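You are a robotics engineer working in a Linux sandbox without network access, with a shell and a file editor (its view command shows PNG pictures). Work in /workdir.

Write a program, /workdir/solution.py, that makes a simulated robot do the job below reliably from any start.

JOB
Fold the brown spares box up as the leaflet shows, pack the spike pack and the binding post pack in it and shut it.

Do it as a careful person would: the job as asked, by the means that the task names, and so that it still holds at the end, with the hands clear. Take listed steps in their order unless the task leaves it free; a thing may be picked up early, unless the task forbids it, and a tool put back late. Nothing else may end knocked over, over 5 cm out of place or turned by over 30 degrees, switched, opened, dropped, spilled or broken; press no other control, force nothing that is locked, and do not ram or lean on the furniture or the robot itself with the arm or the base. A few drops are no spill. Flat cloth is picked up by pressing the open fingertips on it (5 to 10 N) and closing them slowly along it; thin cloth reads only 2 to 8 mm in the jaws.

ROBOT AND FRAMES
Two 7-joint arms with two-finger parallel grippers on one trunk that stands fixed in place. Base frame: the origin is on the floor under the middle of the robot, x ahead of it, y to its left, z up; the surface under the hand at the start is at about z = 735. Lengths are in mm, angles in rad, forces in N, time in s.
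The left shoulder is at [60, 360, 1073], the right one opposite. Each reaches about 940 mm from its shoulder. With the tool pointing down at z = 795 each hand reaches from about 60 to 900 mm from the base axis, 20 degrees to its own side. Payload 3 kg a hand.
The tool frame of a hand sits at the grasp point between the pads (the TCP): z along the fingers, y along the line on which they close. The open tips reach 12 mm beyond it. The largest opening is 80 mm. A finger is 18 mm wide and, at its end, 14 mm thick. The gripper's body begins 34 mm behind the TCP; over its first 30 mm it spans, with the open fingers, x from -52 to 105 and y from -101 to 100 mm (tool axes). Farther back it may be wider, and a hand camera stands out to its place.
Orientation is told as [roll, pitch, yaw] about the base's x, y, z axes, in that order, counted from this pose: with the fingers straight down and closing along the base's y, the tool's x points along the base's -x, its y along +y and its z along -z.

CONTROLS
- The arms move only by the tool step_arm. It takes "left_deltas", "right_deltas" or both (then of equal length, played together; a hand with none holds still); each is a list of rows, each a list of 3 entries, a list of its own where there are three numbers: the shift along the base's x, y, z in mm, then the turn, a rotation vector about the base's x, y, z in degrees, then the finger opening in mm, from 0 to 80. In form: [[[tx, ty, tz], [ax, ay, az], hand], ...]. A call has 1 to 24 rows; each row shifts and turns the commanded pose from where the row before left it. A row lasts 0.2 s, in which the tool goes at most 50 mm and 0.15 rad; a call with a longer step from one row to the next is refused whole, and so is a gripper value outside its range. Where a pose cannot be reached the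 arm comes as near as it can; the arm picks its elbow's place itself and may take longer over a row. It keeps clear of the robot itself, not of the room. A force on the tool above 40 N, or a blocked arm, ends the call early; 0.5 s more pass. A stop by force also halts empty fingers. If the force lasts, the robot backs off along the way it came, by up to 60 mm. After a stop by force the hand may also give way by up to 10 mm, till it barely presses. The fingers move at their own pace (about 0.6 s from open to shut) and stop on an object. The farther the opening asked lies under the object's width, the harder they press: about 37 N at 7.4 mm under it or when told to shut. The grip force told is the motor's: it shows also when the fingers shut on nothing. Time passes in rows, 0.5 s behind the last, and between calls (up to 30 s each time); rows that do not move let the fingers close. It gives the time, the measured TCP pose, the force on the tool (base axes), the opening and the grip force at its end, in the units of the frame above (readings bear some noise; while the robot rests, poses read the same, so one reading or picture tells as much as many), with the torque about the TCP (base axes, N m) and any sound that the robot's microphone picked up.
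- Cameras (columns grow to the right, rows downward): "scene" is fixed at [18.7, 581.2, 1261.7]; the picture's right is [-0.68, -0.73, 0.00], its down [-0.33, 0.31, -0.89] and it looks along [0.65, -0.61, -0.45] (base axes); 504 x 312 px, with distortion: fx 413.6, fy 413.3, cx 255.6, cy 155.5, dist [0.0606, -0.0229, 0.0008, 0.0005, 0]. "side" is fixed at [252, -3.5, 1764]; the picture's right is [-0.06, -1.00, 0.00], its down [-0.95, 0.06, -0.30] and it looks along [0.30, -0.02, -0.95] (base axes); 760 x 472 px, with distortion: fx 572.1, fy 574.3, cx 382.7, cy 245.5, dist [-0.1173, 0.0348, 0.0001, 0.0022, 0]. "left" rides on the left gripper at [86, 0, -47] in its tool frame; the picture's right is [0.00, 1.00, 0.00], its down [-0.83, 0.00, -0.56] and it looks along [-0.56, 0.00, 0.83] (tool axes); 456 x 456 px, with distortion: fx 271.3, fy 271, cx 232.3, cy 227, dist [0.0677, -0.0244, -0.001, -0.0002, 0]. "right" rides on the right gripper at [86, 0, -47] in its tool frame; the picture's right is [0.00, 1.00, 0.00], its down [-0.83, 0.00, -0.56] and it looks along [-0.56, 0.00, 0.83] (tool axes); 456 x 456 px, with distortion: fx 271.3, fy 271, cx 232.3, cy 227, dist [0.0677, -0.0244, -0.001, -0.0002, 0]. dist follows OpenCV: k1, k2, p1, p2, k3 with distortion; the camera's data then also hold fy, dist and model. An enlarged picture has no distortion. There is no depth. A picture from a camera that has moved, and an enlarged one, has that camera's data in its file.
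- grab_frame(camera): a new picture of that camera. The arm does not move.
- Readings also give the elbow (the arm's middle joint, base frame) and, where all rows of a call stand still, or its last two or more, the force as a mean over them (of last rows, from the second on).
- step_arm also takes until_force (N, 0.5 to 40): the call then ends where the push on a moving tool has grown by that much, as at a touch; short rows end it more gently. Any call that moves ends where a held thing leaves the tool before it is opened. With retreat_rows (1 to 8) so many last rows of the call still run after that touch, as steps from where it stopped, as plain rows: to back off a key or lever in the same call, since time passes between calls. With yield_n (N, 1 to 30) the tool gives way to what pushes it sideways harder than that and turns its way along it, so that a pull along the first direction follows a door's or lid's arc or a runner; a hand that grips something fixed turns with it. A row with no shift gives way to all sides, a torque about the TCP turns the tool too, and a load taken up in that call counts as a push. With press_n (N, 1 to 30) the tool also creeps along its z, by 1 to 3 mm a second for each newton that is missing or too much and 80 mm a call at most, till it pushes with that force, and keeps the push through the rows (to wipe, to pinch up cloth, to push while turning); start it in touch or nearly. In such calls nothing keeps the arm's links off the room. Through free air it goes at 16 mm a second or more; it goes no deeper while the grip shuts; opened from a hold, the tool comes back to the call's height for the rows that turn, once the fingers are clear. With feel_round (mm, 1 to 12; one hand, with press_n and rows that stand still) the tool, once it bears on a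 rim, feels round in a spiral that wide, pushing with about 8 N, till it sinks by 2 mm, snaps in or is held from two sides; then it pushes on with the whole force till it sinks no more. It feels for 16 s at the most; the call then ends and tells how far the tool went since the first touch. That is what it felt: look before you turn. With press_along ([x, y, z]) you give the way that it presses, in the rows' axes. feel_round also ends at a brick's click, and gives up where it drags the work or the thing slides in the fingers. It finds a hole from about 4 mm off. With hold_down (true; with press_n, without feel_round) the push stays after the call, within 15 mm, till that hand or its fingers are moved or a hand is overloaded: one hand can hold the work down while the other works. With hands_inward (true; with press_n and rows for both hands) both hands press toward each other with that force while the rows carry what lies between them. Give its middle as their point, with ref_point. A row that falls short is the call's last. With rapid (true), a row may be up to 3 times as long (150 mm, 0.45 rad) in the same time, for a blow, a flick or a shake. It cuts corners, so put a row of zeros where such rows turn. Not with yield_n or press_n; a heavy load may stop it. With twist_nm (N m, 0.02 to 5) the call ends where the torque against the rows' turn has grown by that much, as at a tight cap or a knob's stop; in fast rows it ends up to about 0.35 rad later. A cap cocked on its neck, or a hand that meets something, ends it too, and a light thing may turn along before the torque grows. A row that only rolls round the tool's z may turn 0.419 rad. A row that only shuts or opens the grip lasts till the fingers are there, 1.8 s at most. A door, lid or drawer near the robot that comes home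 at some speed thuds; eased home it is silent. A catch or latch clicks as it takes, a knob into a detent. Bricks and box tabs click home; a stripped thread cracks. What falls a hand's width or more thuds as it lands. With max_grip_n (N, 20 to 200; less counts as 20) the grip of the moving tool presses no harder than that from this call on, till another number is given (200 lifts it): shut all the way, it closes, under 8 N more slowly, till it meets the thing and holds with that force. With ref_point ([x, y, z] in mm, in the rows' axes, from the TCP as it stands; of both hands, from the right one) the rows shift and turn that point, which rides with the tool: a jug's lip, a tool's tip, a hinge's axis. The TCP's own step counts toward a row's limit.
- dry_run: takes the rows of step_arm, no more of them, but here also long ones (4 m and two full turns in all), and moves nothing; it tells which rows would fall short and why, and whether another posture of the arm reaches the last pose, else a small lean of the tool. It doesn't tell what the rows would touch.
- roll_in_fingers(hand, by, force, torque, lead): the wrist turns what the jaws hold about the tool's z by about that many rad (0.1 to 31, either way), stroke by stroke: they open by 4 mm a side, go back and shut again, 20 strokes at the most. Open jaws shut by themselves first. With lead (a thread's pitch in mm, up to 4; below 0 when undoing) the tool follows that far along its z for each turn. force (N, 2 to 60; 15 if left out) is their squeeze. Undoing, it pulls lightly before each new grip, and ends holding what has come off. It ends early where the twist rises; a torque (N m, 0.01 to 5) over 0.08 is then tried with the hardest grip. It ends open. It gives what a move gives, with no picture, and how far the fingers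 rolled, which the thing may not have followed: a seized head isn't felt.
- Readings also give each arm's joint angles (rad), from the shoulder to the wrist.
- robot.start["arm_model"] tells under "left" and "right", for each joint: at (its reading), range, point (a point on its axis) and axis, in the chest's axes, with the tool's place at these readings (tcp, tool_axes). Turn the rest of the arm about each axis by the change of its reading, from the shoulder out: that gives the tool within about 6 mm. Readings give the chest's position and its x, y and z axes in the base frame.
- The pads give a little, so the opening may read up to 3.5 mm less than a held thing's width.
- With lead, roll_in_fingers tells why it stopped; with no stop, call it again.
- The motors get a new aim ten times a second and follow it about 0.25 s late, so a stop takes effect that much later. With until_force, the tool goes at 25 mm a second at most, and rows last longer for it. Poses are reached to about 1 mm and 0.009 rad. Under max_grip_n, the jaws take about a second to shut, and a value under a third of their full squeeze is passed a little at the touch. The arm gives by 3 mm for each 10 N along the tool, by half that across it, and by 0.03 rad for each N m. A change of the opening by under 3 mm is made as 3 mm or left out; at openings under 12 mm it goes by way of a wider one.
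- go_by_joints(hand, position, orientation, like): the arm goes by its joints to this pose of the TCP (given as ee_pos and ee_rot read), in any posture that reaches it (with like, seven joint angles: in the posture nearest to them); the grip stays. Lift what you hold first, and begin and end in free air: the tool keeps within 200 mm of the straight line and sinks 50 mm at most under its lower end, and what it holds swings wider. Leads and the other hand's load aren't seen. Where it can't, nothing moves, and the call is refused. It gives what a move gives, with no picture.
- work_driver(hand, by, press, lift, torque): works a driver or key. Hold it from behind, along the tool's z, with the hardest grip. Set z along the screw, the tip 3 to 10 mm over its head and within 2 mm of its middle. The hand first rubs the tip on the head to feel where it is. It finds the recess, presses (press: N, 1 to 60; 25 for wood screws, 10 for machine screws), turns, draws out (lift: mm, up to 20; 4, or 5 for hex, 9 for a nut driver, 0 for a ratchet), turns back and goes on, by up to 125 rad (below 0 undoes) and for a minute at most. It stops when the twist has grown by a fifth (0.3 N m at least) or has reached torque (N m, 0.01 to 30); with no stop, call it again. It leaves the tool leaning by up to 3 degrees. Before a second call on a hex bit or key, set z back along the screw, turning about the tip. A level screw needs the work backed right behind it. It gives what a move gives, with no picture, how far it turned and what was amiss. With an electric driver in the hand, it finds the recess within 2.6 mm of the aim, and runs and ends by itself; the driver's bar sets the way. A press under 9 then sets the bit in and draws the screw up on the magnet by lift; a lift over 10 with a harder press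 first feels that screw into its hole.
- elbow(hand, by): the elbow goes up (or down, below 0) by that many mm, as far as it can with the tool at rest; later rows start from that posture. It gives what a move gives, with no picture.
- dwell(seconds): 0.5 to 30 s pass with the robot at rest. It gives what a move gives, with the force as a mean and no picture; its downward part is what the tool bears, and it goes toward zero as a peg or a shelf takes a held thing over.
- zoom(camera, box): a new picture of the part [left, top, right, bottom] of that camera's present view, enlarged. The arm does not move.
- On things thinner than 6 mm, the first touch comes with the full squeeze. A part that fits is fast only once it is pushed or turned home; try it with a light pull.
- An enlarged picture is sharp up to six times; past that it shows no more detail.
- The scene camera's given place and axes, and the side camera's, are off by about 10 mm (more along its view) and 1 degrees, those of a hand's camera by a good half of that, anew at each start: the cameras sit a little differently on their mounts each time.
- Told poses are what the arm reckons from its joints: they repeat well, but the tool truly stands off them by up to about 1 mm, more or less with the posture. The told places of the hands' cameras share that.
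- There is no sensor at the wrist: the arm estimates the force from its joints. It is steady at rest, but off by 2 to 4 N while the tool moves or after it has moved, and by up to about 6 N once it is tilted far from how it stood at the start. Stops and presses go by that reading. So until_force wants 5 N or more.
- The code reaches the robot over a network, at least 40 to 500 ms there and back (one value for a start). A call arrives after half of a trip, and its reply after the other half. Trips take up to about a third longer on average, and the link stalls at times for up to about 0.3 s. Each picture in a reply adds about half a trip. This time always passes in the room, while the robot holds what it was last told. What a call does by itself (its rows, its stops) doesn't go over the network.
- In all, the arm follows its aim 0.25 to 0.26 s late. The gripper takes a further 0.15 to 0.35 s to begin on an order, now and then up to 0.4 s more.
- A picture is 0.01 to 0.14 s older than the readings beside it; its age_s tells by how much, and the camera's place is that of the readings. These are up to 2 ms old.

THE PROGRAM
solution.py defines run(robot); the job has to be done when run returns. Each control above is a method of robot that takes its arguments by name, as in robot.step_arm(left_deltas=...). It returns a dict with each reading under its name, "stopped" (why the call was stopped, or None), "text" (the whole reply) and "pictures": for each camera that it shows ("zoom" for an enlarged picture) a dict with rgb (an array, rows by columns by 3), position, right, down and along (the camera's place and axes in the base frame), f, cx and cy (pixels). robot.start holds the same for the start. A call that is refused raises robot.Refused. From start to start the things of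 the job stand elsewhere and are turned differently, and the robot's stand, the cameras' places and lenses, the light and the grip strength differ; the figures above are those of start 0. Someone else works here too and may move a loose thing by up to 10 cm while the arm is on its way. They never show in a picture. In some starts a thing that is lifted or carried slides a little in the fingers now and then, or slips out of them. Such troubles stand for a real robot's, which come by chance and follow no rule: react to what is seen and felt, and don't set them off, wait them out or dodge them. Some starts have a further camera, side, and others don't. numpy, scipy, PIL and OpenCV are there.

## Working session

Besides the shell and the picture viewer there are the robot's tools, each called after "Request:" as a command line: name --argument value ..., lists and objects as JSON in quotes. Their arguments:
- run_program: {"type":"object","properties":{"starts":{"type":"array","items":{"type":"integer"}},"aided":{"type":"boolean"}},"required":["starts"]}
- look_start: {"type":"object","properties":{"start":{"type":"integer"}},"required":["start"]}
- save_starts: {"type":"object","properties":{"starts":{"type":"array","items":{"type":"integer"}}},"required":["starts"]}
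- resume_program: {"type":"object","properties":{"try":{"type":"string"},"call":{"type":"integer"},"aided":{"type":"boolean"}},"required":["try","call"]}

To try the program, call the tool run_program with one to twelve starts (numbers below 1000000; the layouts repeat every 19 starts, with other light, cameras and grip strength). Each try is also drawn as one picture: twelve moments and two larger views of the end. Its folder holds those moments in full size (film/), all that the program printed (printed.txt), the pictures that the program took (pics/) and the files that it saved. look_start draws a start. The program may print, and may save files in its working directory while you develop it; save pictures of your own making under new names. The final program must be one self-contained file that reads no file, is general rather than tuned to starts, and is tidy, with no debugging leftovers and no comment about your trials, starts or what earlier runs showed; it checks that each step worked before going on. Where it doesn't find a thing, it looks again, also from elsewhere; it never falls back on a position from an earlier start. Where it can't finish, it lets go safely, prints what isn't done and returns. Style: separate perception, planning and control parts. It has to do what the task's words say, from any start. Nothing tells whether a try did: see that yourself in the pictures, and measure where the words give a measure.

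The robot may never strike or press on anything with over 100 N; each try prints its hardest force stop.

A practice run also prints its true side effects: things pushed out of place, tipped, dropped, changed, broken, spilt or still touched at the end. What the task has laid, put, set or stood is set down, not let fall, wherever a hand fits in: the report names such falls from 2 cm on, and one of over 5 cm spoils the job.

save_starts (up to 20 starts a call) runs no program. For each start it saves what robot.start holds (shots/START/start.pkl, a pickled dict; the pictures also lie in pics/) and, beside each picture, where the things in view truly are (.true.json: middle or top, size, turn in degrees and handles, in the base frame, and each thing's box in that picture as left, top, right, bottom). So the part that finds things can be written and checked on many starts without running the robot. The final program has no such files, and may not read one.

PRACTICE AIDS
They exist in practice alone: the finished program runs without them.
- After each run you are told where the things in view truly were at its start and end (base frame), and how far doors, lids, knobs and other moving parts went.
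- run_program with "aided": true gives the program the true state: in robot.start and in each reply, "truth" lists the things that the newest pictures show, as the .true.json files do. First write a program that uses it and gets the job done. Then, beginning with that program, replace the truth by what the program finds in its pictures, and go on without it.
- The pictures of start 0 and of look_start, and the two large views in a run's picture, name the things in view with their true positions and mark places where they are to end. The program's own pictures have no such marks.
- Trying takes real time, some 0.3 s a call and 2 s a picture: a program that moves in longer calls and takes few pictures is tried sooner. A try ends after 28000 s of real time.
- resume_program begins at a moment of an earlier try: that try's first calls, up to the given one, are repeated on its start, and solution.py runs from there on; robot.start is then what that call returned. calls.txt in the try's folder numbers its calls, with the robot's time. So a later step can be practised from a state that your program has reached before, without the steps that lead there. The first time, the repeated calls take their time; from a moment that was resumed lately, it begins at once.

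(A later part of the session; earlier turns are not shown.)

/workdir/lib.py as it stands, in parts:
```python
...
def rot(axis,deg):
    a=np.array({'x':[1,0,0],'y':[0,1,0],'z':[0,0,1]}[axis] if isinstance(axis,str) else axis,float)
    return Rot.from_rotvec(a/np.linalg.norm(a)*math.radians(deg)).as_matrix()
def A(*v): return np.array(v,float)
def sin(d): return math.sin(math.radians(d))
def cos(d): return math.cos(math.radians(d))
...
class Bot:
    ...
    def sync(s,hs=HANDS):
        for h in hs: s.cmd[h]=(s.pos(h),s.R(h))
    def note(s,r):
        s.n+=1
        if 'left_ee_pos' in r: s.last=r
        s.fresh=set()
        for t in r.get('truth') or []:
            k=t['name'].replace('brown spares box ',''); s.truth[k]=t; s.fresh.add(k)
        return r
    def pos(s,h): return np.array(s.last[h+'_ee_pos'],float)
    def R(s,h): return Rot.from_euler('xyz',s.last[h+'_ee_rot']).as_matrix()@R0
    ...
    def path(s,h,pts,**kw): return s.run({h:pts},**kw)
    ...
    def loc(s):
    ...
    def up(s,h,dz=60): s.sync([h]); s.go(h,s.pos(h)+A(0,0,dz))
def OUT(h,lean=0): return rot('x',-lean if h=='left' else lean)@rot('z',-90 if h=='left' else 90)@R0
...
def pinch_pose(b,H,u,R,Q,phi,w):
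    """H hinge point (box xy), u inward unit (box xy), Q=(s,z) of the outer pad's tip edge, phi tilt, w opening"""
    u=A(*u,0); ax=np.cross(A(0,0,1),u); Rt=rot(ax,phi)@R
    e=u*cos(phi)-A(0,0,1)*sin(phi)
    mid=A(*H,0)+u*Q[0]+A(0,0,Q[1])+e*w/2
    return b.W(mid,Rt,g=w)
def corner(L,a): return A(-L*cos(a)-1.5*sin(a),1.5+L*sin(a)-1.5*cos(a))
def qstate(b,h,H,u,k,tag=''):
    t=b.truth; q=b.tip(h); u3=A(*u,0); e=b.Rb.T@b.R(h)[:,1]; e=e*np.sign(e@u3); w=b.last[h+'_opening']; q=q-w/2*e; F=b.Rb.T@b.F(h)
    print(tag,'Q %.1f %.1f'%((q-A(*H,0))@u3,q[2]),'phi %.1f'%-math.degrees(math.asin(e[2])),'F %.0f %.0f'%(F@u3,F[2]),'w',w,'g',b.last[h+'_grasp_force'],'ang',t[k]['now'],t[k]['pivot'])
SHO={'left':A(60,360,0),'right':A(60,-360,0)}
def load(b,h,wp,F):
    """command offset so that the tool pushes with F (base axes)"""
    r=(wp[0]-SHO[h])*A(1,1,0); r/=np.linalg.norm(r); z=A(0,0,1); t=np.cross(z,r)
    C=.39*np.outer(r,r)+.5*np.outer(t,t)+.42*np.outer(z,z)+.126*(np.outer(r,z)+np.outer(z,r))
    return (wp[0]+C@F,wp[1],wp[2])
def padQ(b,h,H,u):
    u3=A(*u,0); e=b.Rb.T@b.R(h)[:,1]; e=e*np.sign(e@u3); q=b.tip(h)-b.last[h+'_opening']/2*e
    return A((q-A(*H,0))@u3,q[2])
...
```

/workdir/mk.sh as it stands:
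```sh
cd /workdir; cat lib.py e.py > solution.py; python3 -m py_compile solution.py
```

Request:
resume_program --try "runs/044_start6" --call 137 --aided true

```text
start 6: the program ran to its end; ended at 318 s after 11 calls; force stops 0; side effects: spares box right side is still touched; picture: runs/045_start6/film.png
truly, at the start (base frame, mm): brown spares box middle [590.0, -136.0, 736.0], turned 179.0 degrees; spike pack middle [610.0, 122.0, 746.0], turned -73.0 degrees; brown spares box inside top [590.0, -137.0, 738.0], turned 179.0 degrees; binding post pack middle [762.0, 206.0, 746.0], turned 168.0 degrees; oak diffuser block middle [630.0, 445.0, 760.0], turned -85.0 degrees; brown spares box right back ear middle [471.0, -246.0, 736.0], turned to 0.0 degrees (shut 90.0, open 0.0); brown spares box back wall middle [588.0, -248.0, 736.0], turned to -0.0 degrees (shut 90.0, open 0.0); brown spares box right side middle [472.0, -134.0, 736.0], turned to -0.0 degrees (shut 90.0, open 0.0); brown spares box right lid wing middle [479.0, -357.0, 736.0], turned to 0.0 degrees (shut 90.0, open 0.0); cherry diffuser block middle [755.0, 445.0, 775.0], turned -86.0 degrees; oak diffuser block middle [630.0, 525.0, 780.0], turned -90.0 degrees; brown spares box lid middle [586.0, -355.0, 736.0], turned to 0.0 degrees (shut 90.0, open 0.0); brown spares box inner wall middle [592.0, 34.0, 736.0], turned to -0.0 degrees (shut 90.0, open 0.0); brown spares box wall top middle [592.0, 5.0, 736.0], turned to -0.0 degrees (shut 90.0, open 0.0); brown spares box right front ear middle [474.0, -21.0, 736.0], turned to -0.0 degrees (shut 90.0, open 0.0); brown spares box left back ear middle [705.0, -249.0, 736.0], turned to 0.0 degrees (shut 90.0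, open 0.0)
truly, at the end (base frame, mm): brown spares box middle [597.0, -137.0, 737.0], turned 179.0 degrees; spike pack middle [610.0, 122.0, 746.0], turned -73.0 degrees; brown spares box inside top [597.0, -138.0, 738.0], turned 179.0 degrees; binding post pack middle [762.0, 206.0, 746.0], turned 168.0 degrees; brown spares box right side middle [506.0, -135.0, 762.0], turned to 89.5 degrees (shut 90.0, open 0.0); brown spares box right back ear middle [533.0, -221.0, 762.0], turned to 85.8 degrees (shut 90.0, open 0.0); brown spares box back wall middle [596.0, -249.0, 737.0], turned to 0.0 degrees (shut 90.0, open 0.0); brown spares box right front ear middle [536.0, -52.0, 762.0], turned to 89.6 degrees (shut 90.0, open 0.0); brown spares box inner wall middle [598.0, -57.0, 764.0], turned to 99.4 degrees (shut 90.0, open 0.0); brown spares box wall top middle [599.0, -53.0, 788.0], turned to 79.7 degrees (shut 90.0, open 0.0); brown spares box left back ear middle [659.0, -223.0, 762.0], turned to 85.6 degrees (shut 90.0, open 0.0); brown spares box front wall middle [599.0, -50.0, 762.0], turned to 89.5 degrees (shut 90.0, open 0.0); brown spares box right lid wing middle [488.0, -358.0, 737.0], turned to 0.2 degrees (shut 90.0, open 0.0); brown spares box left side middle [689.0, -138.0, 762.0], turned to 90.1 degrees (shut 90.0, open 0.0); brown spares box lid middle [595.0, -356.0, 737.0], turned to -0.0 degrees (shut 90.0, open 0.0); brown spares box left lid wing middle [701.0, -360.0, 736.0], turned to 0.0 degrees (shut 90.0, open 0.0)
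truly, parts that move: brown spares box right back ear turns from 90 (shut) to 0 (open) degrees: 0 at the start, 0 to 85.9 on the way, 85.8 at the end; brown spares box back wall turns from 90 (shut) to 0 (open) degrees: -0 at the start, -0.1 to 0.6 on the way, 0 at the end; brown spares box right side turns from 90 (shut) to 0 (open) degrees: -0 at the start, -0 to 89.5 on the way, 89.5 at the end; brown spares box right lid wing turns from 90 (shut) to 0 (open) degrees: 0 at the start, 0 to 0.2 on the way, 0.2 at the end; brown spares box lid turns from 90 (shut) to 0 (open) degrees: 0 at the start, 0 to 0 on the way, -0 at the end; brown spares box inner wall turns from 90 (shut) to 0 (open) degrees: -0 at the start, -0 to 109.4 on the way, 99.4 at the end; brown spares box wall top turns from 90 (shut) to 0 (open) degrees: -0 at the start, -0 to 83.7 on the way, 79.7 at the end; brown spares box right front ear turns from 90 (shut) to 0 (open) degrees: -0 at the start, -0 to 89.9 on the way, 89.6 at the end
start [11.  13.5] LS=90 RS=89 RF=90 FW=90 WT=70 IW=105 [-2. -4.  1.] 12.2 13.4 [598.0, -136.0, 737.0] 0
-4 [10.3 14.2] LS=90 RS=89 RF=90 FW=90 WT=70 IW=105 [-2. -4.  0.] 11.8 13.2 [598.0, -136.0, 737.0] 0
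0 [ 8.3 14.4] LS=90 RS=89 RF=90 FW=90 WT=71 IW=109 [-2. -2.  1.] 9.2 21.0 [598.0, -137.0, 737.0] 0
3 [ 8.8 15.2] LS=90 RS=89 RF=90 FW=90 WT=73 IW=107 [-2.  0.  3.] 9.2 21.2 [598.0, -137.0, 737.0] 0
11 [ 8.8 14.3] LS=90 RS=89 RF=90 FW=90 WT=73 IW=107 [-3. -1.  5.] 9.2 20.7 [598.0, -137.0, 736.0] 0
8 [ 9.  14.2] LS=90 RS=89 RF=90 FW=90 WT=73 IW=107 [-5.  0. 11.] 9.2 21.0 [598.0, -137.0, 736.0] 0
5 [ 9.2 14.1] LS=90 RS=89 RF=90 FW=90 WT=74 IW=106 [-5.  1. 15.] 9.2 21.0 [598.0, -137.0, 736.0] 0
2 [ 9.4 13.9] LS=90 RS=89 RF=90 FW=90 WT=77 IW=104 [-7.  3. 21.] 9.2 21.5 [598.0, -137.0, 737.0] 0
  ! heard: click, click
-1 [ 9.6 12.8] LS=90 RS=89 RF=90 FW=90 WT=80 IW=101 [-10.   4.  25.] 9.2 21.1 [598.0, -137.0, 737.0] 0
open [-10.2  12.9] LS=90 RS=89 RF=90 FW=90 WT=80 IW=99 [0. 0. 1.] 30.3 0.1 [598.0, -137.0, 737.0] 0
[10]  [24.3 83.  79.1] F [ 0. -0.  1.] FW=90 IW=99 WT=80 RS=89 RB=86 RF=90 LS=90 LB=86 box 597 -137 737 179 0
[11]  [ -1.3 261.7 136.6] F [ 1. -0.  1.] FW=90 IW=99 WT=80 RS=90 RB=86 RF=90 LS=90 LB=86 box 597 -137 737 179 0
```

```bash
cd /workdir
tail -4 runs/045_start6/calls.txt; cat >> lib.py <<'EOF'
def onehand(b,h,H,u,R,k,L=43.6,d=33,N=22,a=9,under=7,top=168,dwell=8,v=True):
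    u3=b.Rb@A(*u,0); H=A(*H)+A(*u)*1; heel=A(d+15,3); w0=L+d
    st=lambda tag: v and qstate(b,h,H,u,k,tag)
    def pp(Q,F,un):
        dz=Q[1]-3; ds=heel[0]-Q[0]
        phi=math.degrees(math.atan2(dz,ds if dz>0 else ds-15)); wt=math.hypot(dz,ds)-15
        p,Rr,_=pinch_pose(b,H,u,R,Q,phi,wt)
        return load(b,h,(p,Rr,min(80,wt-un)),F)
    q=lambda s,z: pinch_pose(b,H,u,R,(-L+s,z),-2,w0+2)
    b.path(h,[q(-5,60),q(-5,8)],step=25); b.sync([h])
    b.path(h,[q(-5,.7),q(-2,.7)],step=3)
    dn=A(0,0,-N); F=dn+u3*a
    b.path(h,[pp(corner(L,0)+A(-1,.9),dn,0)],step=3); st('press')
    b.path(h,[pp(corner(L,0)+A(0,.9),F,under)]+[(None,None,None)]*2); st('shut')
    for th in(10,20,30,38):
        b.path(h,[pp(corner(L,th)+A(0,.9),F,under)],step=5,ang=3); st(th)
    dn=A(0,0,-14)
    b.path(h,[pp(corner(L,16),dn,under*.5),pp(corner(L,14)+A(-5,0),dn,0)]+[(None,None,None)]*2,step=4,ang=3); st('rest')
    b.path(h,[pp(A(-L-3,3),dn,0),pp(A(-L+2,3),dn,3),(None,None,None),(None,None,None)],step=4,ang=3); st('seat')
    for grp in(((22,7),(30,8),(38,8)),((46,9),(53,11),(60,13))):
        b.path(h,[pp(corner(L,th)-A(0,o),dn,4) for th,o in grp],step=5,ang=3); st(grp[-1])
    Q=corner(L,60)-A(0,13)
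    for Qe in(A(-4,22),A(8,19.5),A(19,15)):
        n=int(np.linalg.norm(Qe-Q)/3.5+1)
        b.path(h,[pp(Q+(Qe-Q)*i/n,dn,4) for i in range(1,n+1)],step=5,ang=3); st(Qe); Q=Qe
    Q=padQ(b,h,H,u); w=b.last[h+'_opening']
    b.path(h,[pinch_pose(b,H,u,R,Q+A(i*.5,-i*.5),22-3.5*i,w+3.5*i) for i in range(1,7)],step=5,ang=4); st('open')
    for t in(155,top):
        b.path(h,[load(b,h,pinch_pose(b,H,u,R,corner(27,t),0,w+21),A(0,0,-10))],step=3); st(t)
    b.note(b.r.dwell(seconds=dwell))
    b.path(h,[pinch_pose(b,H,u,R,corner(27,t),0,w+21) for t in(150,130,110,90)]+[pinch_pose(b,H,u,R,(-12,30),0,w+21),pinch_pose(b,H,u,R,(-12,70),0,w+21)],step=8); st('free')
EOF
cat > e.py <<'EOF'
def run(robot):
    b=Bot(robot); b.grip['right']=0; b.loc(); h='right'
    b.path(h,[(None,None,40)]+[(None,None,None)]*3); b.up(h,80); b.loc()
    onehand(b,h,(-87,-235),(1,0),OUT(h),'right lid wing')
    b.st()
EOF
sh mk.sh
```

```text
145 312.5 s step_arm
146 315.1 s step_arm
147 316.1 s step_arm
148 317.7 s step_arm
```

Request:
resume_program --try "runs/045_start6" --call 148 --aided true

```text
start 6: the program ran to its end; ended at 360 s after 22 calls; force stops 1, the hardest at 40 N; side effects: none; picture: runs/046_start6/film.png
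truly, at the start (base frame, mm): brown spares box middle [590.0, -136.0, 736.0], turned 179.0 degrees; spike pack middle [610.0, 122.0, 746.0], turned -73.0 degrees; brown spares box inside top [590.0, -137.0, 738.0], turned 179.0 degrees; binding post pack middle [762.0, 206.0, 746.0], turned 168.0 degrees; oak diffuser block middle [630.0, 445.0, 760.0], turned -85.0 degrees; brown spares box right back ear middle [471.0, -246.0, 736.0], turned to 0.0 degrees (shut 90.0, open 0.0); brown spares box back wall middle [588.0, -248.0, 736.0], turned to -0.0 degrees (shut 90.0, open 0.0); brown spares box right side middle [472.0, -134.0, 736.0], turned to -0.0 degrees (shut 90.0, open 0.0); brown spares box right lid wing middle [479.0, -357.0, 736.0], turned to 0.0 degrees (shut 90.0, open 0.0); cherry diffuser block middle [755.0, 445.0, 775.0], turned -86.0 degrees; oak diffuser block middle [630.0, 525.0, 780.0], turned -90.0 degrees; brown spares box lid middle [586.0, -355.0, 736.0], turned to 0.0 degrees (shut 90.0, open 0.0); brown spares box inner wall middle [592.0, 34.0, 736.0], turned to -0.0 degrees (shut 90.0, open 0.0); brown spares box wall top middle [592.0, 5.0, 736.0], turned to -0.0 degrees (shut 90.0, open 0.0); brown spares box right front ear middle [474.0, -21.0, 736.0], turned to -0.0 degrees (shut 90.0, open 0.0); brown spares box left back ear middle [705.0, -249.0, 736.0], turned to 0.0 degrees (shut 90.0, open 0.0)
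truly, at the end (base frame, mm): brown spares box middle [620.0, -132.0, 736.0], turned -179.0 degrees; spike pack middle [610.0, 122.0, 746.0], turned -73.0 degrees; brown spares box inside top [621.0, -134.0, 738.0], turned -179.0 degrees; binding post pack middle [762.0, 206.0, 746.0], turned 168.0 degrees; brown spares box right lid wing middle [519.0, -357.0, 740.0], turned to 11.0 degrees (shut 90.0, open 0.0); brown spares box lid middle [625.0, -351.0, 736.0], turned to -0.0 degrees (shut 90.0, open 0.0); brown spares box lid flap middle [627.0, -454.0, 737.0], turned to 0.2 degrees (shut 90.0, open 0.0); brown spares box right back ear middle [559.0, -219.0, 762.0], turned to 85.8 degrees (shut 90.0, open 0.0); brown spares box back wall middle [623.0, -244.0, 736.0], turned to 0.0 degrees (shut 90.0, open 0.0); brown spares box wall top middle [619.0, -49.0, 788.0], turned to 79.7 degrees (shut 90.0, open 0.0); brown spares box front wall middle [619.0, -45.0, 762.0], turned to 89.5 degrees (shut 90.0, open 0.0); brown spares box inner wall middle [619.0, -53.0, 764.0], turned to 99.3 degrees (shut 90.0, open 0.0); brown spares box right front ear middle [556.0, -50.0, 762.0], turned to 89.6 degrees (shut 90.0, open 0.0); brown spares box left lid wing middle [732.0, -353.0, 737.0], turned to 0.2 degrees (shut 90.0, open 0.0); brown spares box left back ear middle [685.0, -216.0, 762.0], turned to 85.6 degrees (shut 90.0, open 0.0); brown spares box right side middle [529.0, -134.0, 762.0], turned to 89.5 degrees (shut 90.0, open 0.0)
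truly, parts that move: brown spares box right back ear turns from 90 (shut) to 0 (open) degrees: 0 at the start, 0 to 85.9 on the way, 85.8 at the end; brown spares box back wall turns from 90 (shut) to 0 (open) degrees: -0 at the start, -0.1 to 0.6 on the way, 0 at the end; brown spares box right side turns from 90 (shut) to 0 (open) degrees: -0 at the start, -0 to 89.5 on the way, 89.5 at the end; brown spares box right lid wing turns from 90 (shut) to 0 (open) degrees: 0 at the start, 0 to 35.8 on the way, 11 at the end; brown spares box lid turns from 90 (shut) to 0 (open) degrees: 0 at the start, 0 to 0.1 on the way, -0 at the end; brown spares box inner wall turns from 90 (shut) to 0 (open) degrees: -0 at the start, -0 to 109.4 on the way, 99.3 at the end; brown spares box wall top turns from 90 (shut) to 0 (open) degrees: -0 at the start, -0 to 83.7 on the way, 79.7 at the end; brown spares box right front ear turns from 90 (shut) to 0 (open) degrees: -0 at the start, -0 to 89.9 on the way, 89.6 at the end
press Q -44.4 -1.3 phi -3.1 F -3 19 w 78.1 g 0.0 ang 0.2 [508.0, -354.0, 736.0]
shut Q -42.4 -1.0 phi -2.9 F -8 19 w 77.0 g 15.8 ang 0.3 [509.0, -354.0, 736.0]
10 Q -39.7 5.7 phi 2.0 F -4 13 w 75.5 g 12.6 ang 9.6 [511.0, -354.0, 736.0]
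20 Q -37.3 12.2 phi 6.7 F -7 14 w 72.2 g 8.3 ang 18.1 [512.0, -354.0, 736.0]
30 Q -34.4 19.3 phi 11.8 F -5 14 w 70.7 g 9.1 ang 28.7 [512.0, -354.0, 736.0]
38 Q -31.3 24.1 phi 15.4 F -5 14 w 69.2 g 6.0 ang 35.8 [512.0, -354.0, 736.0]
  ! stopped in row 7 (right hand): the force on the tool passed its limit at 40 N (the readings are from after the stop); the commanded pose is now the measured one
rest Q -43.0 8.5 phi 3.3 F -1 1 w 76.2 g 0.4 ang 11.9 [511.0, -354.0, 736.0]
seat Q -40.1 2.1 phi -0.7 F -3 14 w 72.5 g 1.7 ang 11.9 [510.0, -354.0, 736.0]
(38, 8) Q -36.1 16.7 phi 10.1 F -2 12 w 68.5 g 7.2 ang 32.9 [510.0, -354.0, 736.0]
(60, 13) Q -22.1 22.0 phi 17.3 F -5 15 w 53.6 g 0.1 ang 14.5 [521.0, -353.0, 736.0]
[-4. 22.] Q -5.1 19.3 phi 19.7 F -6 14 w 37.4 g 0.0 ang 14.5 [522.0, -353.0, 736.0]
[ 8.  19.5] Q 8.0 15.8 phi 22.3 F -5 14 w 22.2 g 0.0 ang 14.5 [521.0, -353.0, 736.0]
[19. 15.] Q 18.3 12.4 phi 22.3 F -4 14 w 13.3 g 0.0 ang 14.5 [523.0, -353.0, 736.0]
open Q 20.5 8.3 phi 1.4 F -1 -0 w 34.4 g 0.0 ang 13.4 [536.0, -354.0, 736.0]
155 Q 22.1 9.2 phi 0.4 F -1 1 w 34.4 g 0.1 ang 13.4 [536.0, -354.0, 736.0]
168 Q 25.0 5.5 phi 0.5 F -3 5 w 34.8 g 1.2 ang 7.0 [538.0, -353.0, 736.0]
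free Q -12.2 69.9 phi 0.4 F -1 1 w 34.4 g 0.0 ang 11.0 [538.0, -353.0, 736.0]
[22]  [-2.000e-01  2.620e+02  1.368e+02] F [0. 1. 0.] RS=90 RB=86 RF=90 IW=99 WT=80 LB=86 FW=90 RW=11 LS~90 box 620 -132 736 -179 0
```

```bash
cd /workdir && python3 - <<'EOF'
s=open('lib.py').read()
i=s.index('def onehand')
s=s[:i]+'''def onehand(b,h,H,u,R,k,L=43.6,d=32,N=23,a=5,under=7,top=168,dwell=8,v=True,TH=12):
    u3=b.Rb@A(*u,0); H=A(*H); heel=A(d+TH,3); w0=L+d
    st=lambda tag: v and qstate(b,h,H,u,k,tag)
    def pp(Q,F,un):
        dz=Q[1]-3; ds=heel[0]-Q[0]
        phi=math.degrees(math.atan2(dz,ds if dz>0 else ds-TH)); wt=math.hypot(dz,ds)-TH
        p,Rr,_=pinch_pose(b,H,u,R,Q,phi,wt)
        return load(b,h,(p,Rr,min(80,wt-un)),F)
    q=lambda s,z: pinch_pose(b,H,u,R,(-L+s,z),-2,w0+4)
    dn=A(0,0,-N); F=dn+u3*a; still=[(None,None,None)]
    def edge(th,o):
        c=corner(L,th); ph=math.atan2(c[1]-o-3,heel[0]-c[0]); return c-o*A(math.sin(ph),math.cos(ph))
    b.path(h,[q(-6,60),q(-6,8)],step=25); b.sync([h])
    b.path(h,[q(-6,.7),q(-3,.7),pp(A(-L-1,.9),dn,0)],step=3); st('press')
    b.path(h,[pp(edge(0,-.9),F,under)]+still*2); st('shut')
    b.path(h,[pp(edge(th,-.9),F,under) for th in(10,20,30)],step=5,ang=3); st(30)
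    b.path(h,[pp(edge(12,-.9),A(0,0,0),under)],step=4,ang=4)
    b.path(h,[q(-5,7)]+still*2,step=4); st('free')
    b.path(h,[q(-5,.7),q(-2,.7),pp(A(-L,.9),dn,0)],step=3); st('press')
    b.path(h,[pp(edge(8,5),F,under)]+still*2); st('shut')
    for grp in((18,28,38),(48,58,68)):
        b.path(h,[pp(edge(th,5),F,under) for th in grp],step=5,ang=3); st(grp[-1])
    Q=edge(68,5); dn=A(0,0,-16)
    for Qe in(A(-8,28),A(7,22),A(19,16)):
        n=int(np.linalg.norm(Qe-Q)/3.5+1)
        b.path(h,[pp(Q+(Qe-Q)*i/n,dn,4) for i in range(1,n+1)],step=5,ang=3); st(Qe); Q=Qe
    Q=padQ(b,h,H,u); w=b.last[h+'_opening']
    b.path(h,[pinch_pose(b,H,u,R,Q+A(i*.5,-i*.5),24-4*i,w+3.5*i) for i in range(1,7)],step=5,ang=4.5); st('open')
    for t in(155,top):
        b.path(h,[load(b,h,pinch_pose(b,H,u,R,corner(27,t),0,w+21),A(0,0,-10))],step=3); st(t)
    b.note(b.r.dwell(seconds=dwell))
    b.path(h,[pinch_pose(b,H,u,R,corner(27,t),0,w+21) for t in(150,130,110,90)]+[pinch_pose(b,H,u,R,(-12,30),0,w+21),pinch_pose(b,H,u,R,(-12,70),0,w+21)],step=8); st('free')
'''
open('lib.py','w').write(s)
EOF
sh mk.sh
```

```text
(no output)
```

Request:
resume_program --try "runs/045_start6" --call 148 --aided true

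```text
start 6: the program ran to its end; ended at 361 s after 20 calls; force stops 0; side effects: none; picture: runs/047_start6/film.png
truly, at the start (base frame, mm): brown spares box middle [590.0, -136.0, 736.0], turned 179.0 degrees; spike pack middle [610.0, 122.0, 746.0], turned -73.0 degrees; brown spares box inside top [590.0, -137.0, 738.0], turned 179.0 degrees; binding post pack middle [762.0, 206.0, 746.0], turned 168.0 degrees; oak diffuser block middle [630.0, 445.0, 760.0], turned -85.0 degrees; brown spares box right back ear middle [471.0, -246.0, 736.0], turned to 0.0 degrees (shut 90.0, open 0.0); brown spares box back wall middle [588.0, -248.0, 736.0], turned to -0.0 degrees (shut 90.0, open 0.0); brown spares box right side middle [472.0, -134.0, 736.0], turned to -0.0 degrees (shut 90.0, open 0.0); brown spares box right lid wing middle [479.0, -357.0, 736.0], turned to 0.0 degrees (shut 90.0, open 0.0); cherry diffuser block middle [755.0, 445.0, 775.0], turned -86.0 degrees; oak diffuser block middle [630.0, 525.0, 780.0], turned -90.0 degrees; brown spares box lid middle [586.0, -355.0, 736.0], turned to 0.0 degrees (shut 90.0, open 0.0); brown spares box inner wall middle [592.0, 34.0, 736.0], turned to -0.0 degrees (shut 90.0, open 0.0); brown spares box wall top middle [592.0, 5.0, 736.0], turned to -0.0 degrees (shut 90.0, open 0.0); brown spares box right front ear middle [474.0, -21.0, 736.0], turned to -0.0 degrees (shut 90.0, open 0.0); brown spares box left back ear middle [705.0, -249.0, 736.0], turned to 0.0 degrees (shut 90.0, open 0.0)
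truly, at the end (base frame, mm): brown spares box middle [611.0, -134.0, 737.0], turned -179.0 degrees; spike pack middle [610.0, 122.0, 746.0], turned -73.0 degrees; brown spares box inside top [611.0, -136.0, 738.0], turned -179.0 degrees; binding post pack middle [762.0, 206.0, 746.0], turned 168.0 degrees; brown spares box right lid wing middle [510.0, -359.0, 741.0], turned to 14.2 degrees (shut 90.0, open 0.0); brown spares box lid middle [616.0, -353.0, 736.0], turned to 0.0 degrees (shut 90.0, open 0.0); brown spares box lid flap middle [619.0, -456.0, 737.0], turned to 0.3 degrees (shut 90.0, open 0.0); brown spares box right back ear middle [550.0, -221.0, 762.0], turned to 85.8 degrees (shut 90.0, open 0.0); brown spares box back wall middle [614.0, -246.0, 736.0], turned to -0.0 degrees (shut 90.0, open 0.0); brown spares box wall top middle [609.0, -51.0, 788.0], turned to 79.7 degrees (shut 90.0, open 0.0); brown spares box front wall middle [609.0, -47.0, 762.0], turned to 89.5 degrees (shut 90.0, open 0.0); brown spares box inner wall middle [609.0, -54.0, 764.0], turned to 99.3 degrees (shut 90.0, open 0.0); brown spares box left lid wing middle [723.0, -354.0, 737.0], turned to 0.2 degrees (shut 90.0, open 0.0); brown spares box left back ear middle [676.0, -218.0, 762.0], turned to 85.6 degrees (shut 90.0, open 0.0); brown spares box right side middle [519.0, -136.0, 762.0], turned to 89.5 degrees (shut 90.0, open 0.0); brown spares box left side middle [703.0, -132.0, 762.0], turned to 90.0 degrees (shut 90.0, open 0.0)
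truly, parts that move: brown spares box right back ear turns from 90 (shut) to 0 (open) degrees: 0 at the start, 0 to 85.8 on the way, 85.8 at the end; brown spares box back wall turns from 90 (shut) to 0 (open) degrees: -0 at the start, -0.1 to -0 on the way, -0 at the end; brown spares box right side turns from 90 (shut) to 0 (open) degrees: -0 at the start, -0 to 89.5 on the way, 89.5 at the end; brown spares box right lid wing turns from 90 (shut) to 0 (open) degrees: 0 at the start, 0 to 38.7 on the way, 14.2 at the end; brown spares box lid turns from 90 (shut) to 0 (open) degrees: 0 at the start, 0 to 0.1 on the way, 0 at the end; brown spares box inner wall turns from 90 (shut) to 0 (open) degrees: -0 at the start, -0 to 99.4 on the way, 99.3 at the end; brown spares box wall top turns from 90 (shut) to 0 (open) degrees: -0 at the start, -0 to 79.7 on the way, 79.7 at the end; brown spares box right front ear turns from 90 (shut) to 0 (open) degrees: -0 at the start, -0 to 89.6 on the way, 89.6 at the end
press Q -44.0 -1.4 phi -3.2 F -1 21 w 76.6 g 0.1 ang 0.2 [507.0, -355.0, 736.0]
shut Q -42.4 -1.3 phi -3.1 F -5 20 w 74.7 g 12.7 ang 0.2 [507.0, -355.0, 736.0]
30 Q -37.5 19.8 phi 12.2 F -7 17 w 71.0 g 10.7 ang 29.4 [508.0, -355.0, 736.0]
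free Q -49.0 7.4 phi -1.8 F -1 1 w 79.9 g 0.1 ang 10.1 [510.0, -355.0, 736.0]
press Q -43.7 -1.2 phi -3.0 F -2 18 w 75.8 g 0.1 ang 10.1 [510.0, -355.0, 736.0]
shut Q -39.4 -0.8 phi -3.0 F -2 19 w 71.0 g 6.4 ang 10.2 [509.0, -355.0, 736.0]
38 Q -33.8 18.8 phi 12.1 F -3 16 w 66.6 g 6.1 ang 38.7 [509.0, -355.0, 736.0]
68 Q -17.3 31.8 phi 27.3 F -7 18 w 52.2 g 0.1 ang 19.1 [518.0, -355.0, 736.0]
[-8. 28.] Q -8.0 25.1 phi 25.5 F -5 15 w 40.0 g 0.0 ang 19.1 [518.0, -355.0, 736.0]
[ 7. 22.] Q 7.4 18.8 phi 26.9 F -6 16 w 22.9 g 0.1 ang 19.1 [518.0, -355.0, 736.0]
[19. 16.] Q 17.8 13.9 phi 27.5 F -6 16 w 12.6 g 0.0 ang 19.1 [519.0, -355.0, 736.0]
open Q 20.6 11.5 phi 0.0 F -1 0 w 33.3 g 0.0 ang 19.1 [528.0, -355.0, 736.0]
155 Q 22.3 10.9 phi 0.2 F -1 0 w 33.3 g 0.0 ang 19.1 [528.0, -355.0, 736.0]
168 Q 25.0 5.9 phi 0.3 F -3 4 w 33.7 g 0.7 ang 13.9 [529.0, -355.0, 736.0]
free Q -11.5 70.3 phi 0.2 F -1 1 w 33.3 g 0.0 ang 14.2 [529.0, -355.0, 736.0]
[20]  [-2.000e-01  2.620e+02  1.367e+02] F [ 0. -0.  0.] RS=90 RB=86 RF=90 IW=99 WT=80 LB=86 FW=90 RW=14 LS~90 box 611 -134 737 -179 0
```

```bash
cd /workdir && python3 - <<'EOF'
s=open('lib.py').read()
i=s.index("    b.path(h,[pp(edge(8,5),F,under)]+still*2)")
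s=s[:i]+'''    b.path(h,[pp(edge(8,5),F,under)]+still*2); st('shut')
    for th in(20,30,40,48,56,63,70):
        wc=min(b.grip[h],b.last[h+'_opening']-6)
        if b.grip[h]-wc<1.5: wc=b.grip[h]
        else: wc=min(wc,b.grip[h]-3)
        b.path(h,[(None,None,wc),pp(edge(th,5),F,0)[:2]+(wc,)],step=5,ang=3); st(th)
    Q=edge(70,5); dn=A(0,0,-16)
    for Qe in(A(-12,31),A(-4,27),A(4,23),A(12,19),A(19,16)):
        p,Rr,w=pp(Qe,dn,5); p0,R0_,_=b.cmd[h]+(0,)
        b.path(h,[((p+p0)/2,None,(w+b.grip[h])/2),(p,Rr,w)],step=3,ang=3); st(Qe)
    Q=padQ(b,h,H,u); w=b.last[h+'_opening']
    b.path(h,[pinch_pose(b,H,u,R,Q+A(1,-1),16,w+8),pinch_pose(b,H,u,R,Q+A(2,-2),8,w+14),pinch_pose(b,H,u,R,Q+A(3,-3),0,w+20)],step=5,ang=4.5); st('open')
    for t in(155,top):
        b.path(h,[load(b,h,pinch_pose(b,H,u,R,corner(27,t),0,w+20),A(0,0,-10))],step=3); st(t)
    b.note(b.r.dwell(seconds=dwell))
    b.path(h,[pinch_pose(b,H,u,R,corner(27,t),0,w+20) for t in(150,130,110,90)]+[pinch_pose(b,H,u,R,(-12,30),0,w+20),pinch_pose(b,H,u,R,(-12,70),0,w+20)],step=8); st('free')
'''
open('lib.py','w').write(s)
EOF
sh mk.sh
```

```text
(no output)
```

Request:
resume_program --try "runs/045_start6" --call 148 --aided true

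```text
start 6: the program ran to its end; ended at 379 s after 27 calls; force stops 0; side effects: none; picture: runs/048_start6/film.png
truly, at the start (base frame, mm): brown spares box middle [590.0, -136.0, 736.0], turned 179.0 degrees; spike pack middle [610.0, 122.0, 746.0], turned -73.0 degrees; brown spares box inside top [590.0, -137.0, 738.0], turned 179.0 degrees; binding post pack middle [762.0, 206.0, 746.0], turned 168.0 degrees; oak diffuser block middle [630.0, 445.0, 760.0], turned -85.0 degrees; brown spares box right back ear middle [471.0, -246.0, 736.0], turned to 0.0 degrees (shut 90.0, open 0.0); brown spares box back wall middle [588.0, -248.0, 736.0], turned to -0.0 degrees (shut 90.0, open 0.0); brown spares box right side middle [472.0, -134.0, 736.0], turned to -0.0 degrees (shut 90.0, open 0.0); brown spares box right lid wing middle [479.0, -357.0, 736.0], turned to 0.0 degrees (shut 90.0, open 0.0); cherry diffuser block middle [755.0, 445.0, 775.0], turned -86.0 degrees; oak diffuser block middle [630.0, 525.0, 780.0], turned -90.0 degrees; brown spares box lid middle [586.0, -355.0, 736.0], turned to 0.0 degrees (shut 90.0, open 0.0); brown spares box inner wall middle [592.0, 34.0, 736.0], turned to -0.0 degrees (shut 90.0, open 0.0); brown spares box wall top middle [592.0, 5.0, 736.0], turned to -0.0 degrees (shut 90.0, open 0.0); brown spares box right front ear middle [474.0, -21.0, 736.0], turned to -0.0 degrees (shut 90.0, open 0.0); brown spares box left back ear middle [705.0, -249.0, 736.0], turned to 0.0 degrees (shut 90.0, open 0.0)
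truly, at the end (base frame, mm): brown spares box middle [619.0, -134.0, 737.0], turned -178.0 degrees; spike pack middle [610.0, 122.0, 746.0], turned -73.0 degrees; brown spares box inside top [619.0, -135.0, 738.0], turned -178.0 degrees; binding post pack middle [762.0, 206.0, 746.0], turned 168.0 degrees; brown spares box right lid wing middle [522.0, -360.0, 741.0], turned to 11.7 degrees (shut 90.0, open 0.0); brown spares box lid middle [628.0, -353.0, 736.0], turned to 0.0 degrees (shut 90.0, open 0.0); brown spares box right back ear middle [559.0, -221.0, 762.0], turned to 85.8 degrees (shut 90.0, open 0.0); brown spares box lid flap middle [632.0, -455.0, 737.0], turned to 0.4 degrees (shut 90.0, open 0.0); brown spares box back wall middle [624.0, -246.0, 737.0], turned to -0.0 degrees (shut 90.0, open 0.0); brown spares box wall top middle [616.0, -50.0, 788.0], turned to 79.7 degrees (shut 90.0, open 0.0); brown spares box front wall middle [616.0, -47.0, 762.0], turned to 89.5 degrees (shut 90.0, open 0.0); brown spares box inner wall middle [616.0, -54.0, 764.0], turned to 99.3 degrees (shut 90.0, open 0.0); brown spares box left lid wing middle [735.0, -352.0, 737.0], turned to 0.6 degrees (shut 90.0, open 0.0); brown spares box left back ear middle [686.0, -217.0, 762.0], turned to 85.5 degrees (shut 90.0, open 0.0); brown spares box right side middle [528.0, -137.0, 762.0], turned to 89.5 degrees (shut 90.0, open 0.0); brown spares box left side middle [711.0, -130.0, 762.0], turned to 90.0 degrees (shut 90.0, open 0.0)
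truly, parts that move: brown spares box right back ear turns from 90 (shut) to 0 (open) degrees: 0 at the start, 0 to 85.8 on the way, 85.8 at the end; brown spares box back wall turns from 90 (shut) to 0 (open) degrees: -0 at the start, -0.1 to -0 on the way, -0 at the end; brown spares box right side turns from 90 (shut) to 0 (open) degrees: -0 at the start, -0 to 89.5 on the way, 89.5 at the end; brown spares box right lid wing turns from 90 (shut) to 0 (open) degrees: 0 at the start, 0 to 39.7 on the way, 11.7 at the end; brown spares box lid turns from 90 (shut) to 0 (open) degrees: 0 at the start, 0 to 0.1 on the way, 0 at the end; brown spares box inner wall turns from 90 (shut) to 0 (open) degrees: -0 at the start, -0 to 99.4 on the way, 99.3 at the end; brown spares box wall top turns from 90 (shut) to 0 (open) degrees: -0 at the start, -0 to 79.7 on the way, 79.7 at the end; brown spares box right front ear turns from 90 (shut) to 0 (open) degrees: -0 at the start, -0 to 89.6 on the way, 89.6 at the end
press Q -44.0 -1.4 phi -3.2 F -1 21 w 76.6 g 0.1 ang 0.2 [507.0, -355.0, 736.0]
shut Q -42.4 -1.3 phi -3.1 F -5 20 w 74.7 g 12.7 ang 0.2 [507.0, -355.0, 736.0]
30 Q -37.5 19.8 phi 12.2 F -7 17 w 71.0 g 10.7 ang 29.4 [508.0, -355.0, 736.0]
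free Q -48.4 6.8 phi -1.9 F -1 0 w 79.9 g 0.1 ang 10.2 [510.0, -355.0, 736.0]
press Q -43.7 -1.0 phi -2.9 F -3 19 w 75.8 g 0.1 ang 10.2 [510.0, -355.0, 736.0]
shut Q -39.2 -0.8 phi -3.0 F -3 20 w 70.7 g 5.1 ang 10.3 [510.0, -355.0, 736.0]
20 Q -38.0 7.3 phi 3.3 F -3 16 w 68.8 g 9.0 ang 21.7 [510.0, -355.0, 736.0]
30 Q -35.8 12.8 phi 8.1 F -6 18 w 64.8 g 5.6 ang 29.8 [510.0, -355.0, 736.0]
40 Q -31.8 19.1 phi 13.1 F -7 17 w 62.2 g 7.1 ang 39.7 [511.0, -355.0, 736.0]
48 Q -25.4 22.2 phi 17.7 F -6 16 w 53.3 g 0.1 ang 15.1 [523.0, -356.0, 736.0]
56 Q -18.5 24.1 phi 21.6 F -3 12 w 45.9 g 0.1 ang 15.1 [521.0, -356.0, 736.0]
63 Q -12.2 24.7 phi 25.3 F -1 9 w 38.5 g 0.0 ang 15.1 [519.0, -356.0, 736.0]
70 Q -6.8 24.4 phi 28.7 F -2 8 w 31.1 g 0.1 ang 15.1 [518.0, -356.0, 736.0]
[-12.  31.] Q -10.4 27.0 phi 26.1 F -6 17 w 42.5 g 0.1 ang 15.1 [524.0, -356.0, 736.0]
[-4. 27.] Q -2.0 23.2 phi 26.0 F -2 15 w 34.8 g 0.1 ang 15.1 [526.0, -356.0, 736.0]
[ 4. 23.] Q 5.7 19.5 phi 26.3 F -4 15 w 25.5 g 0.1 ang 15.1 [526.0, -356.0, 736.0]
[12. 19.] Q 13.7 15.5 phi 26.6 F -5 16 w 16.6 g 0.0 ang 15.1 [526.0, -356.0, 736.0]
[19. 16.] Q 21.0 12.7 phi 27.3 F -2 16 w 9.6 g 0.0 ang 15.1 [527.0, -356.0, 736.0]
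open Q 24.2 10.6 phi 0.2 F -1 0 w 29.2 g 0.1 ang 15.1 [539.0, -356.0, 736.0]
155 Q 22.9 10.7 phi 0.3 F -1 1 w 29.2 g 0.1 ang 15.1 [539.0, -356.0, 736.0]
168 Q 25.1 6.1 phi 0.4 F -1 4 w 29.6 g 0.8 ang 7.5 [541.0, -356.0, 736.0]
free Q -12.1 70.5 phi 0.3 F -1 -0 w 29.2 g 0.0 ang 11.7 [541.0, -356.0, 736.0]
[27]  [-2.000e-01  2.620e+02  1.368e+02] F [ 1. -0. -0.] RS=90 RB=86 RF=90 IW=99 WT=80 LB=86 FW=90 RW=12 LS~90 box 619 -134 737 -178 0
```

```bash
cd /workdir && tail -27 runs/048_start6/calls.txt | head -16 | tr '\n' ';'; cat > e.py <<'EOF'
def run(robot):
    b=Bot(robot); h='right'; k='right lid wing'; b.grip[h]=58.8
    b.o=A(597,-137,735); b.Rb=rot('z',-0.7)
    H=(-87,-235);u=(1,0)
    st=lambda tag: qstate(b,h,H,u,k,tag)
    st('start')
    b.path(h,[(None,None,55.8)]); st('close')
    heel=b.pos(h)+b.R(h)@A(0,0,12)+ (lambda e: e*np.sign(e[0]))(b.R(h)[:,1])*42
    for i in range(8):
        b.r.step_arm
        r=b.note(robot.step_arm(right_deltas=[[[0,0,0],[0,1.5,0],55.8 if i<4 else 52.8]],ref_point=(heel-b.pos(h)).tolist())); st(i)
        if r['stopped']: print(r['stopped'])
EOF
sh mk.sh
```

```text
149 319.7 s step_arm;150 320.8 s step_arm;151 323.6 s step_arm;152 325.9 s step_arm;153 327.7 s step_arm;154 330.0 s step_arm;155 331.2 s step_arm;156 332.6 s step_arm;157 334.8 s step_arm;158 335.9 s step_arm;159 342.1 s step_arm;160 344.4 s step_arm;161 350.4 s step_arm;162 351.8 s step_arm;163 353.1 s step_arm;164 354.7 s step_arm;
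```

Request:
resume_program --try "runs/048_start6" --call 161 --aided true

```text
start 6: the program ran to its end; ended at 363 s after 9 calls; force stops 0; side effects: spares box lid is still touched; spares box right dust is still touched; picture: runs/049_start6/film.png
truly, at the start (base frame, mm): brown spares box middle [590.0, -136.0, 736.0], turned 179.0 degrees; spike pack middle [610.0, 122.0, 746.0], turned -73.0 degrees; brown spares box inside top [590.0, -137.0, 738.0], turned 179.0 degrees; binding post pack middle [762.0, 206.0, 746.0], turned 168.0 degrees; oak diffuser block middle [630.0, 445.0, 760.0], turned -85.0 degrees; brown spares box right back ear middle [471.0, -246.0, 736.0], turned to 0.0 degrees (shut 90.0, open 0.0); brown spares box back wall middle [588.0, -248.0, 736.0], turned to -0.0 degrees (shut 90.0, open 0.0); brown spares box right side middle [472.0, -134.0, 736.0], turned to -0.0 degrees (shut 90.0, open 0.0); brown spares box right lid wing middle [479.0, -357.0, 736.0], turned to 0.0 degrees (shut 90.0, open 0.0); cherry diffuser block middle [755.0, 445.0, 775.0], turned -86.0 degrees; oak diffuser block middle [630.0, 525.0, 780.0], turned -90.0 degrees; brown spares box lid middle [586.0, -355.0, 736.0], turned to 0.0 degrees (shut 90.0, open 0.0); brown spares box inner wall middle [592.0, 34.0, 736.0], turned to -0.0 degrees (shut 90.0, open 0.0); brown spares box wall top middle [592.0, 5.0, 736.0], turned to -0.0 degrees (shut 90.0, open 0.0); brown spares box right front ear middle [474.0, -21.0, 736.0], turned to -0.0 degrees (shut 90.0, open 0.0); brown spares box left back ear middle [705.0, -249.0, 736.0], turned to 0.0 degrees (shut 90.0, open 0.0)
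truly, at the end (base frame, mm): brown spares box middle [600.0, -136.0, 737.0], turned 180.0 degrees; spike pack middle [610.0, 122.0, 746.0], turned -73.0 degrees; brown spares box inside top [600.0, -138.0, 738.0], turned 180.0 degrees; binding post pack middle [762.0, 206.0, 746.0], turned 168.0 degrees; brown spares box right lid wing middle [502.0, -358.0, 754.0], turned to 62.8 degrees (shut 90.0, open 0.0); brown spares box lid middle [598.0, -355.0, 736.0], turned to 0.1 degrees (shut 90.0, open 0.0); brown spares box lid flap middle [597.0, -458.0, 737.0], turned to 0.2 degrees (shut 90.0, open 0.0); brown spares box back wall middle [599.0, -248.0, 737.0], turned to -0.1 degrees (shut 90.0, open 0.0); brown spares box right back ear middle [536.0, -221.0, 762.0], turned to 85.8 degrees (shut 90.0, open 0.0); brown spares box left lid wing middle [705.0, -359.0, 737.0], turned to 0.0 degrees (shut 90.0, open 0.0); brown spares box wall top middle [600.0, -52.0, 788.0], turned to 79.7 degrees (shut 90.0, open 0.0); brown spares box left back ear middle [662.0, -222.0, 762.0], turned to 85.6 degrees (shut 90.0, open 0.0); brown spares box front wall middle [600.0, -49.0, 762.0], turned to 89.5 degrees (shut 90.0, open 0.0); brown spares box inner wall middle [600.0, -56.0, 764.0], turned to 99.3 degrees (shut 90.0, open 0.0); brown spares box right side middle [508.0, -135.0, 762.0], turned to 89.5 degrees (shut 90.0, open 0.0); brown spares box left side middle [691.0, -137.0, 762.0], turned to 90.0 degrees (shut 90.0, open 0.0)
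truly, parts that move: brown spares box right back ear turns from 90 (shut) to 0 (open) degrees: 0 at the start, 0 to 85.8 on the way, 85.8 at the end; brown spares box back wall turns from 90 (shut) to 0 (open) degrees: -0 at the start, -0.1 to -0 on the way, -0.1 at the end; brown spares box right side turns from 90 (shut) to 0 (open) degrees: -0 at the start, -0 to 89.5 on the way, 89.5 at the end; brown spares box right lid wing turns from 90 (shut) to 0 (open) degrees: 0 at the start, 0 to 62.8 on the way, 62.8 at the end; brown spares box lid turns from 90 (shut) to 0 (open) degrees: 0 at the start, 0 to 0.1 on the way, 0.1 at the end; brown spares box inner wall turns from 90 (shut) to 0 (open) degrees: -0 at the start, -0 to 99.4 on the way, 99.3 at the end; brown spares box wall top turns from 90 (shut) to 0 (open) degrees: -0 at the start, -0 to 79.7 on the way, 79.7 at the end; brown spares box right front ear turns from 90 (shut) to 0 (open) degrees: -0 at the start, -0 to 89.6 on the way, 89.6 at the end
start Q -31.6 19.1 phi 13.1 F -7 17 w 62.2 g 7.8 ang 39.7 [511.0, -355.0, 736.0]
close Q -30.9 20.0 phi 13.5 F -6 17 w 61.4 g 11.5 ang 41.0 [511.0, -355.0, 736.0]
0 Q -29.7 21.5 phi 15.0 F -5 17 w 60.7 g 9.7 ang 43.9 [511.0, -355.0, 736.0]
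1 Q -28.6 22.9 phi 16.3 F -3 16 w 59.9 g 8.3 ang 46.4 [511.0, -355.0, 736.0]
2 Q -27.5 24.4 phi 17.8 F -3 17 w 59.2 g 6.6 ang 49.3 [511.0, -355.0, 736.0]
3 Q -26.1 25.7 phi 19.3 F -3 18 w 58.5 g 4.9 ang 52.0 [511.0, -355.0, 736.0]
4 Q -24.0 27.8 phi 21.2 F -1 17 w 56.2 g 7.8 ang 55.9 [511.0, -355.0, 736.0]
5 Q -23.3 28.7 phi 22.3 F -0 17 w 55.5 g 6.1 ang 57.8 [511.0, -355.0, 736.0]
6 Q -21.4 29.7 phi 23.9 F -1 16 w 54.4 g 4.3 ang 61.0 [511.0, -355.0, 736.0]
7 Q -20.3 30.7 phi 24.9 F 1 14 w 54.0 g 2.7 ang 62.8 [511.0, -355.0, 736.0]
```

```bash
cd /workdir && python3 - <<'EOF'
import pickle
s=pickle.load(open('shots/6/start.pkl','rb'))
import json
m=s['arm_model']
print(type(m), m.keys() if hasattr(m,'keys') else '')
print(json.dumps(m['right'])[:1800])
EOF
cat > e.py <<'EOF'
def run(robot):
    b=Bot(robot); h='right'; k='right lid wing'; b.grip[h]=58.8
    print(b.last['right_joint angles'],b.last['right_elbow'],b.last['right_ee_pos'],b.last['right_ee_rot'])
EOF
sh mk.sh
```

```text
<class 'dict'> dict_keys(['left', 'right'])
{"at": [0.14242, -0.29042, 0.13631, 2.43386, 0.04643, 0.99588, 0.24819], "range": [[-2.86234, 2.86234], [-1.72788, 1.72788], [-2.86234, 2.86234], [0.10472, 3.03687], [-2.86234, 2.86234], [-0.57596, 3.12414], [-3.64774, 2.07694]], "point": [[60.0, -360.0, 0.0], [60.0, -360.0, 0.0], [-29.6, -372.8, 302.8], [46.4, -350.6, 326.2], [401.3, -256.9, 186.6], [401.3, -256.9, 186.6], [486.7, -235.3, 79.7]], "axis": [[0.0, 0.0, 1.0], [-0.1419, 0.9899, 0.0], [-0.2835, -0.0406, 0.9581], [-0.2694, 0.9622, -0.0389], [0.8138, 0.2059, -0.5435], [-0.2452, 0.9695, 0.0001], [0.0002, 0.0002, -1.0]], "slides": [false, false, false, false, false, false, false], "tcp": [486.7, -235.3, -20.3], "tool_axes": [[-1.0, 0.0005, -0.0002], [0.0005, 1.0, 0.0002], [0.0002, 0.0002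, -1.0]]}
```

View /workdir/runs/048_start6/film.png

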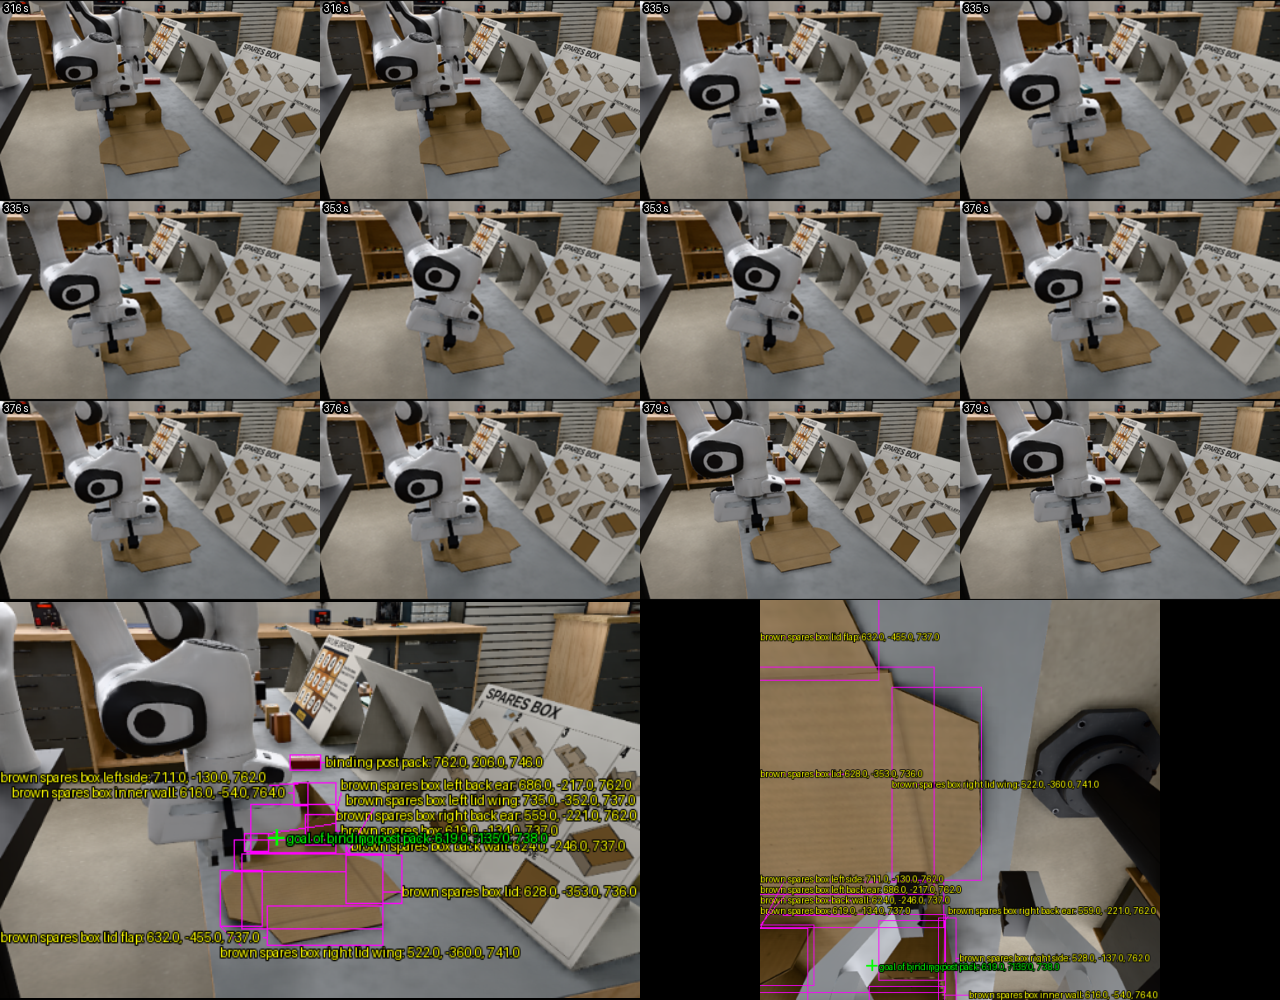

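```bash
cd /workdir && python3 - <<'EOF'
s=open('lib.py').read()
s=s.replace("'ang',t[k]['now'],t[k]['pivot'])","'ang',t[k]['now'],t[k]['pivot'],b.last['clock'],b.last[h+'_joint angles'])")
s=s.replace("for th in(20,30,40,48,56,63,70):\n","for th in(20,30,40,48,56,63,70):\n        if th>stop: return\n").replace("v=True,TH=12)","v=True,TH=12,stop=99)")
open('lib.py','w').write(s)
EOF
cat > e.py <<'EOF'
def run(robot):
    b=Bot(robot); b.grip['right']=0; b.loc(); h='right'
    b.path(h,[(None,None,40)]+[(None,None,None)]*3); b.up(h,80); b.loc()
    onehand(b,h,(-87,-235),(1,0),OUT(h),'right lid wing',stop=57)
EOF
sh mk.sh
```

```text
(no output)
```

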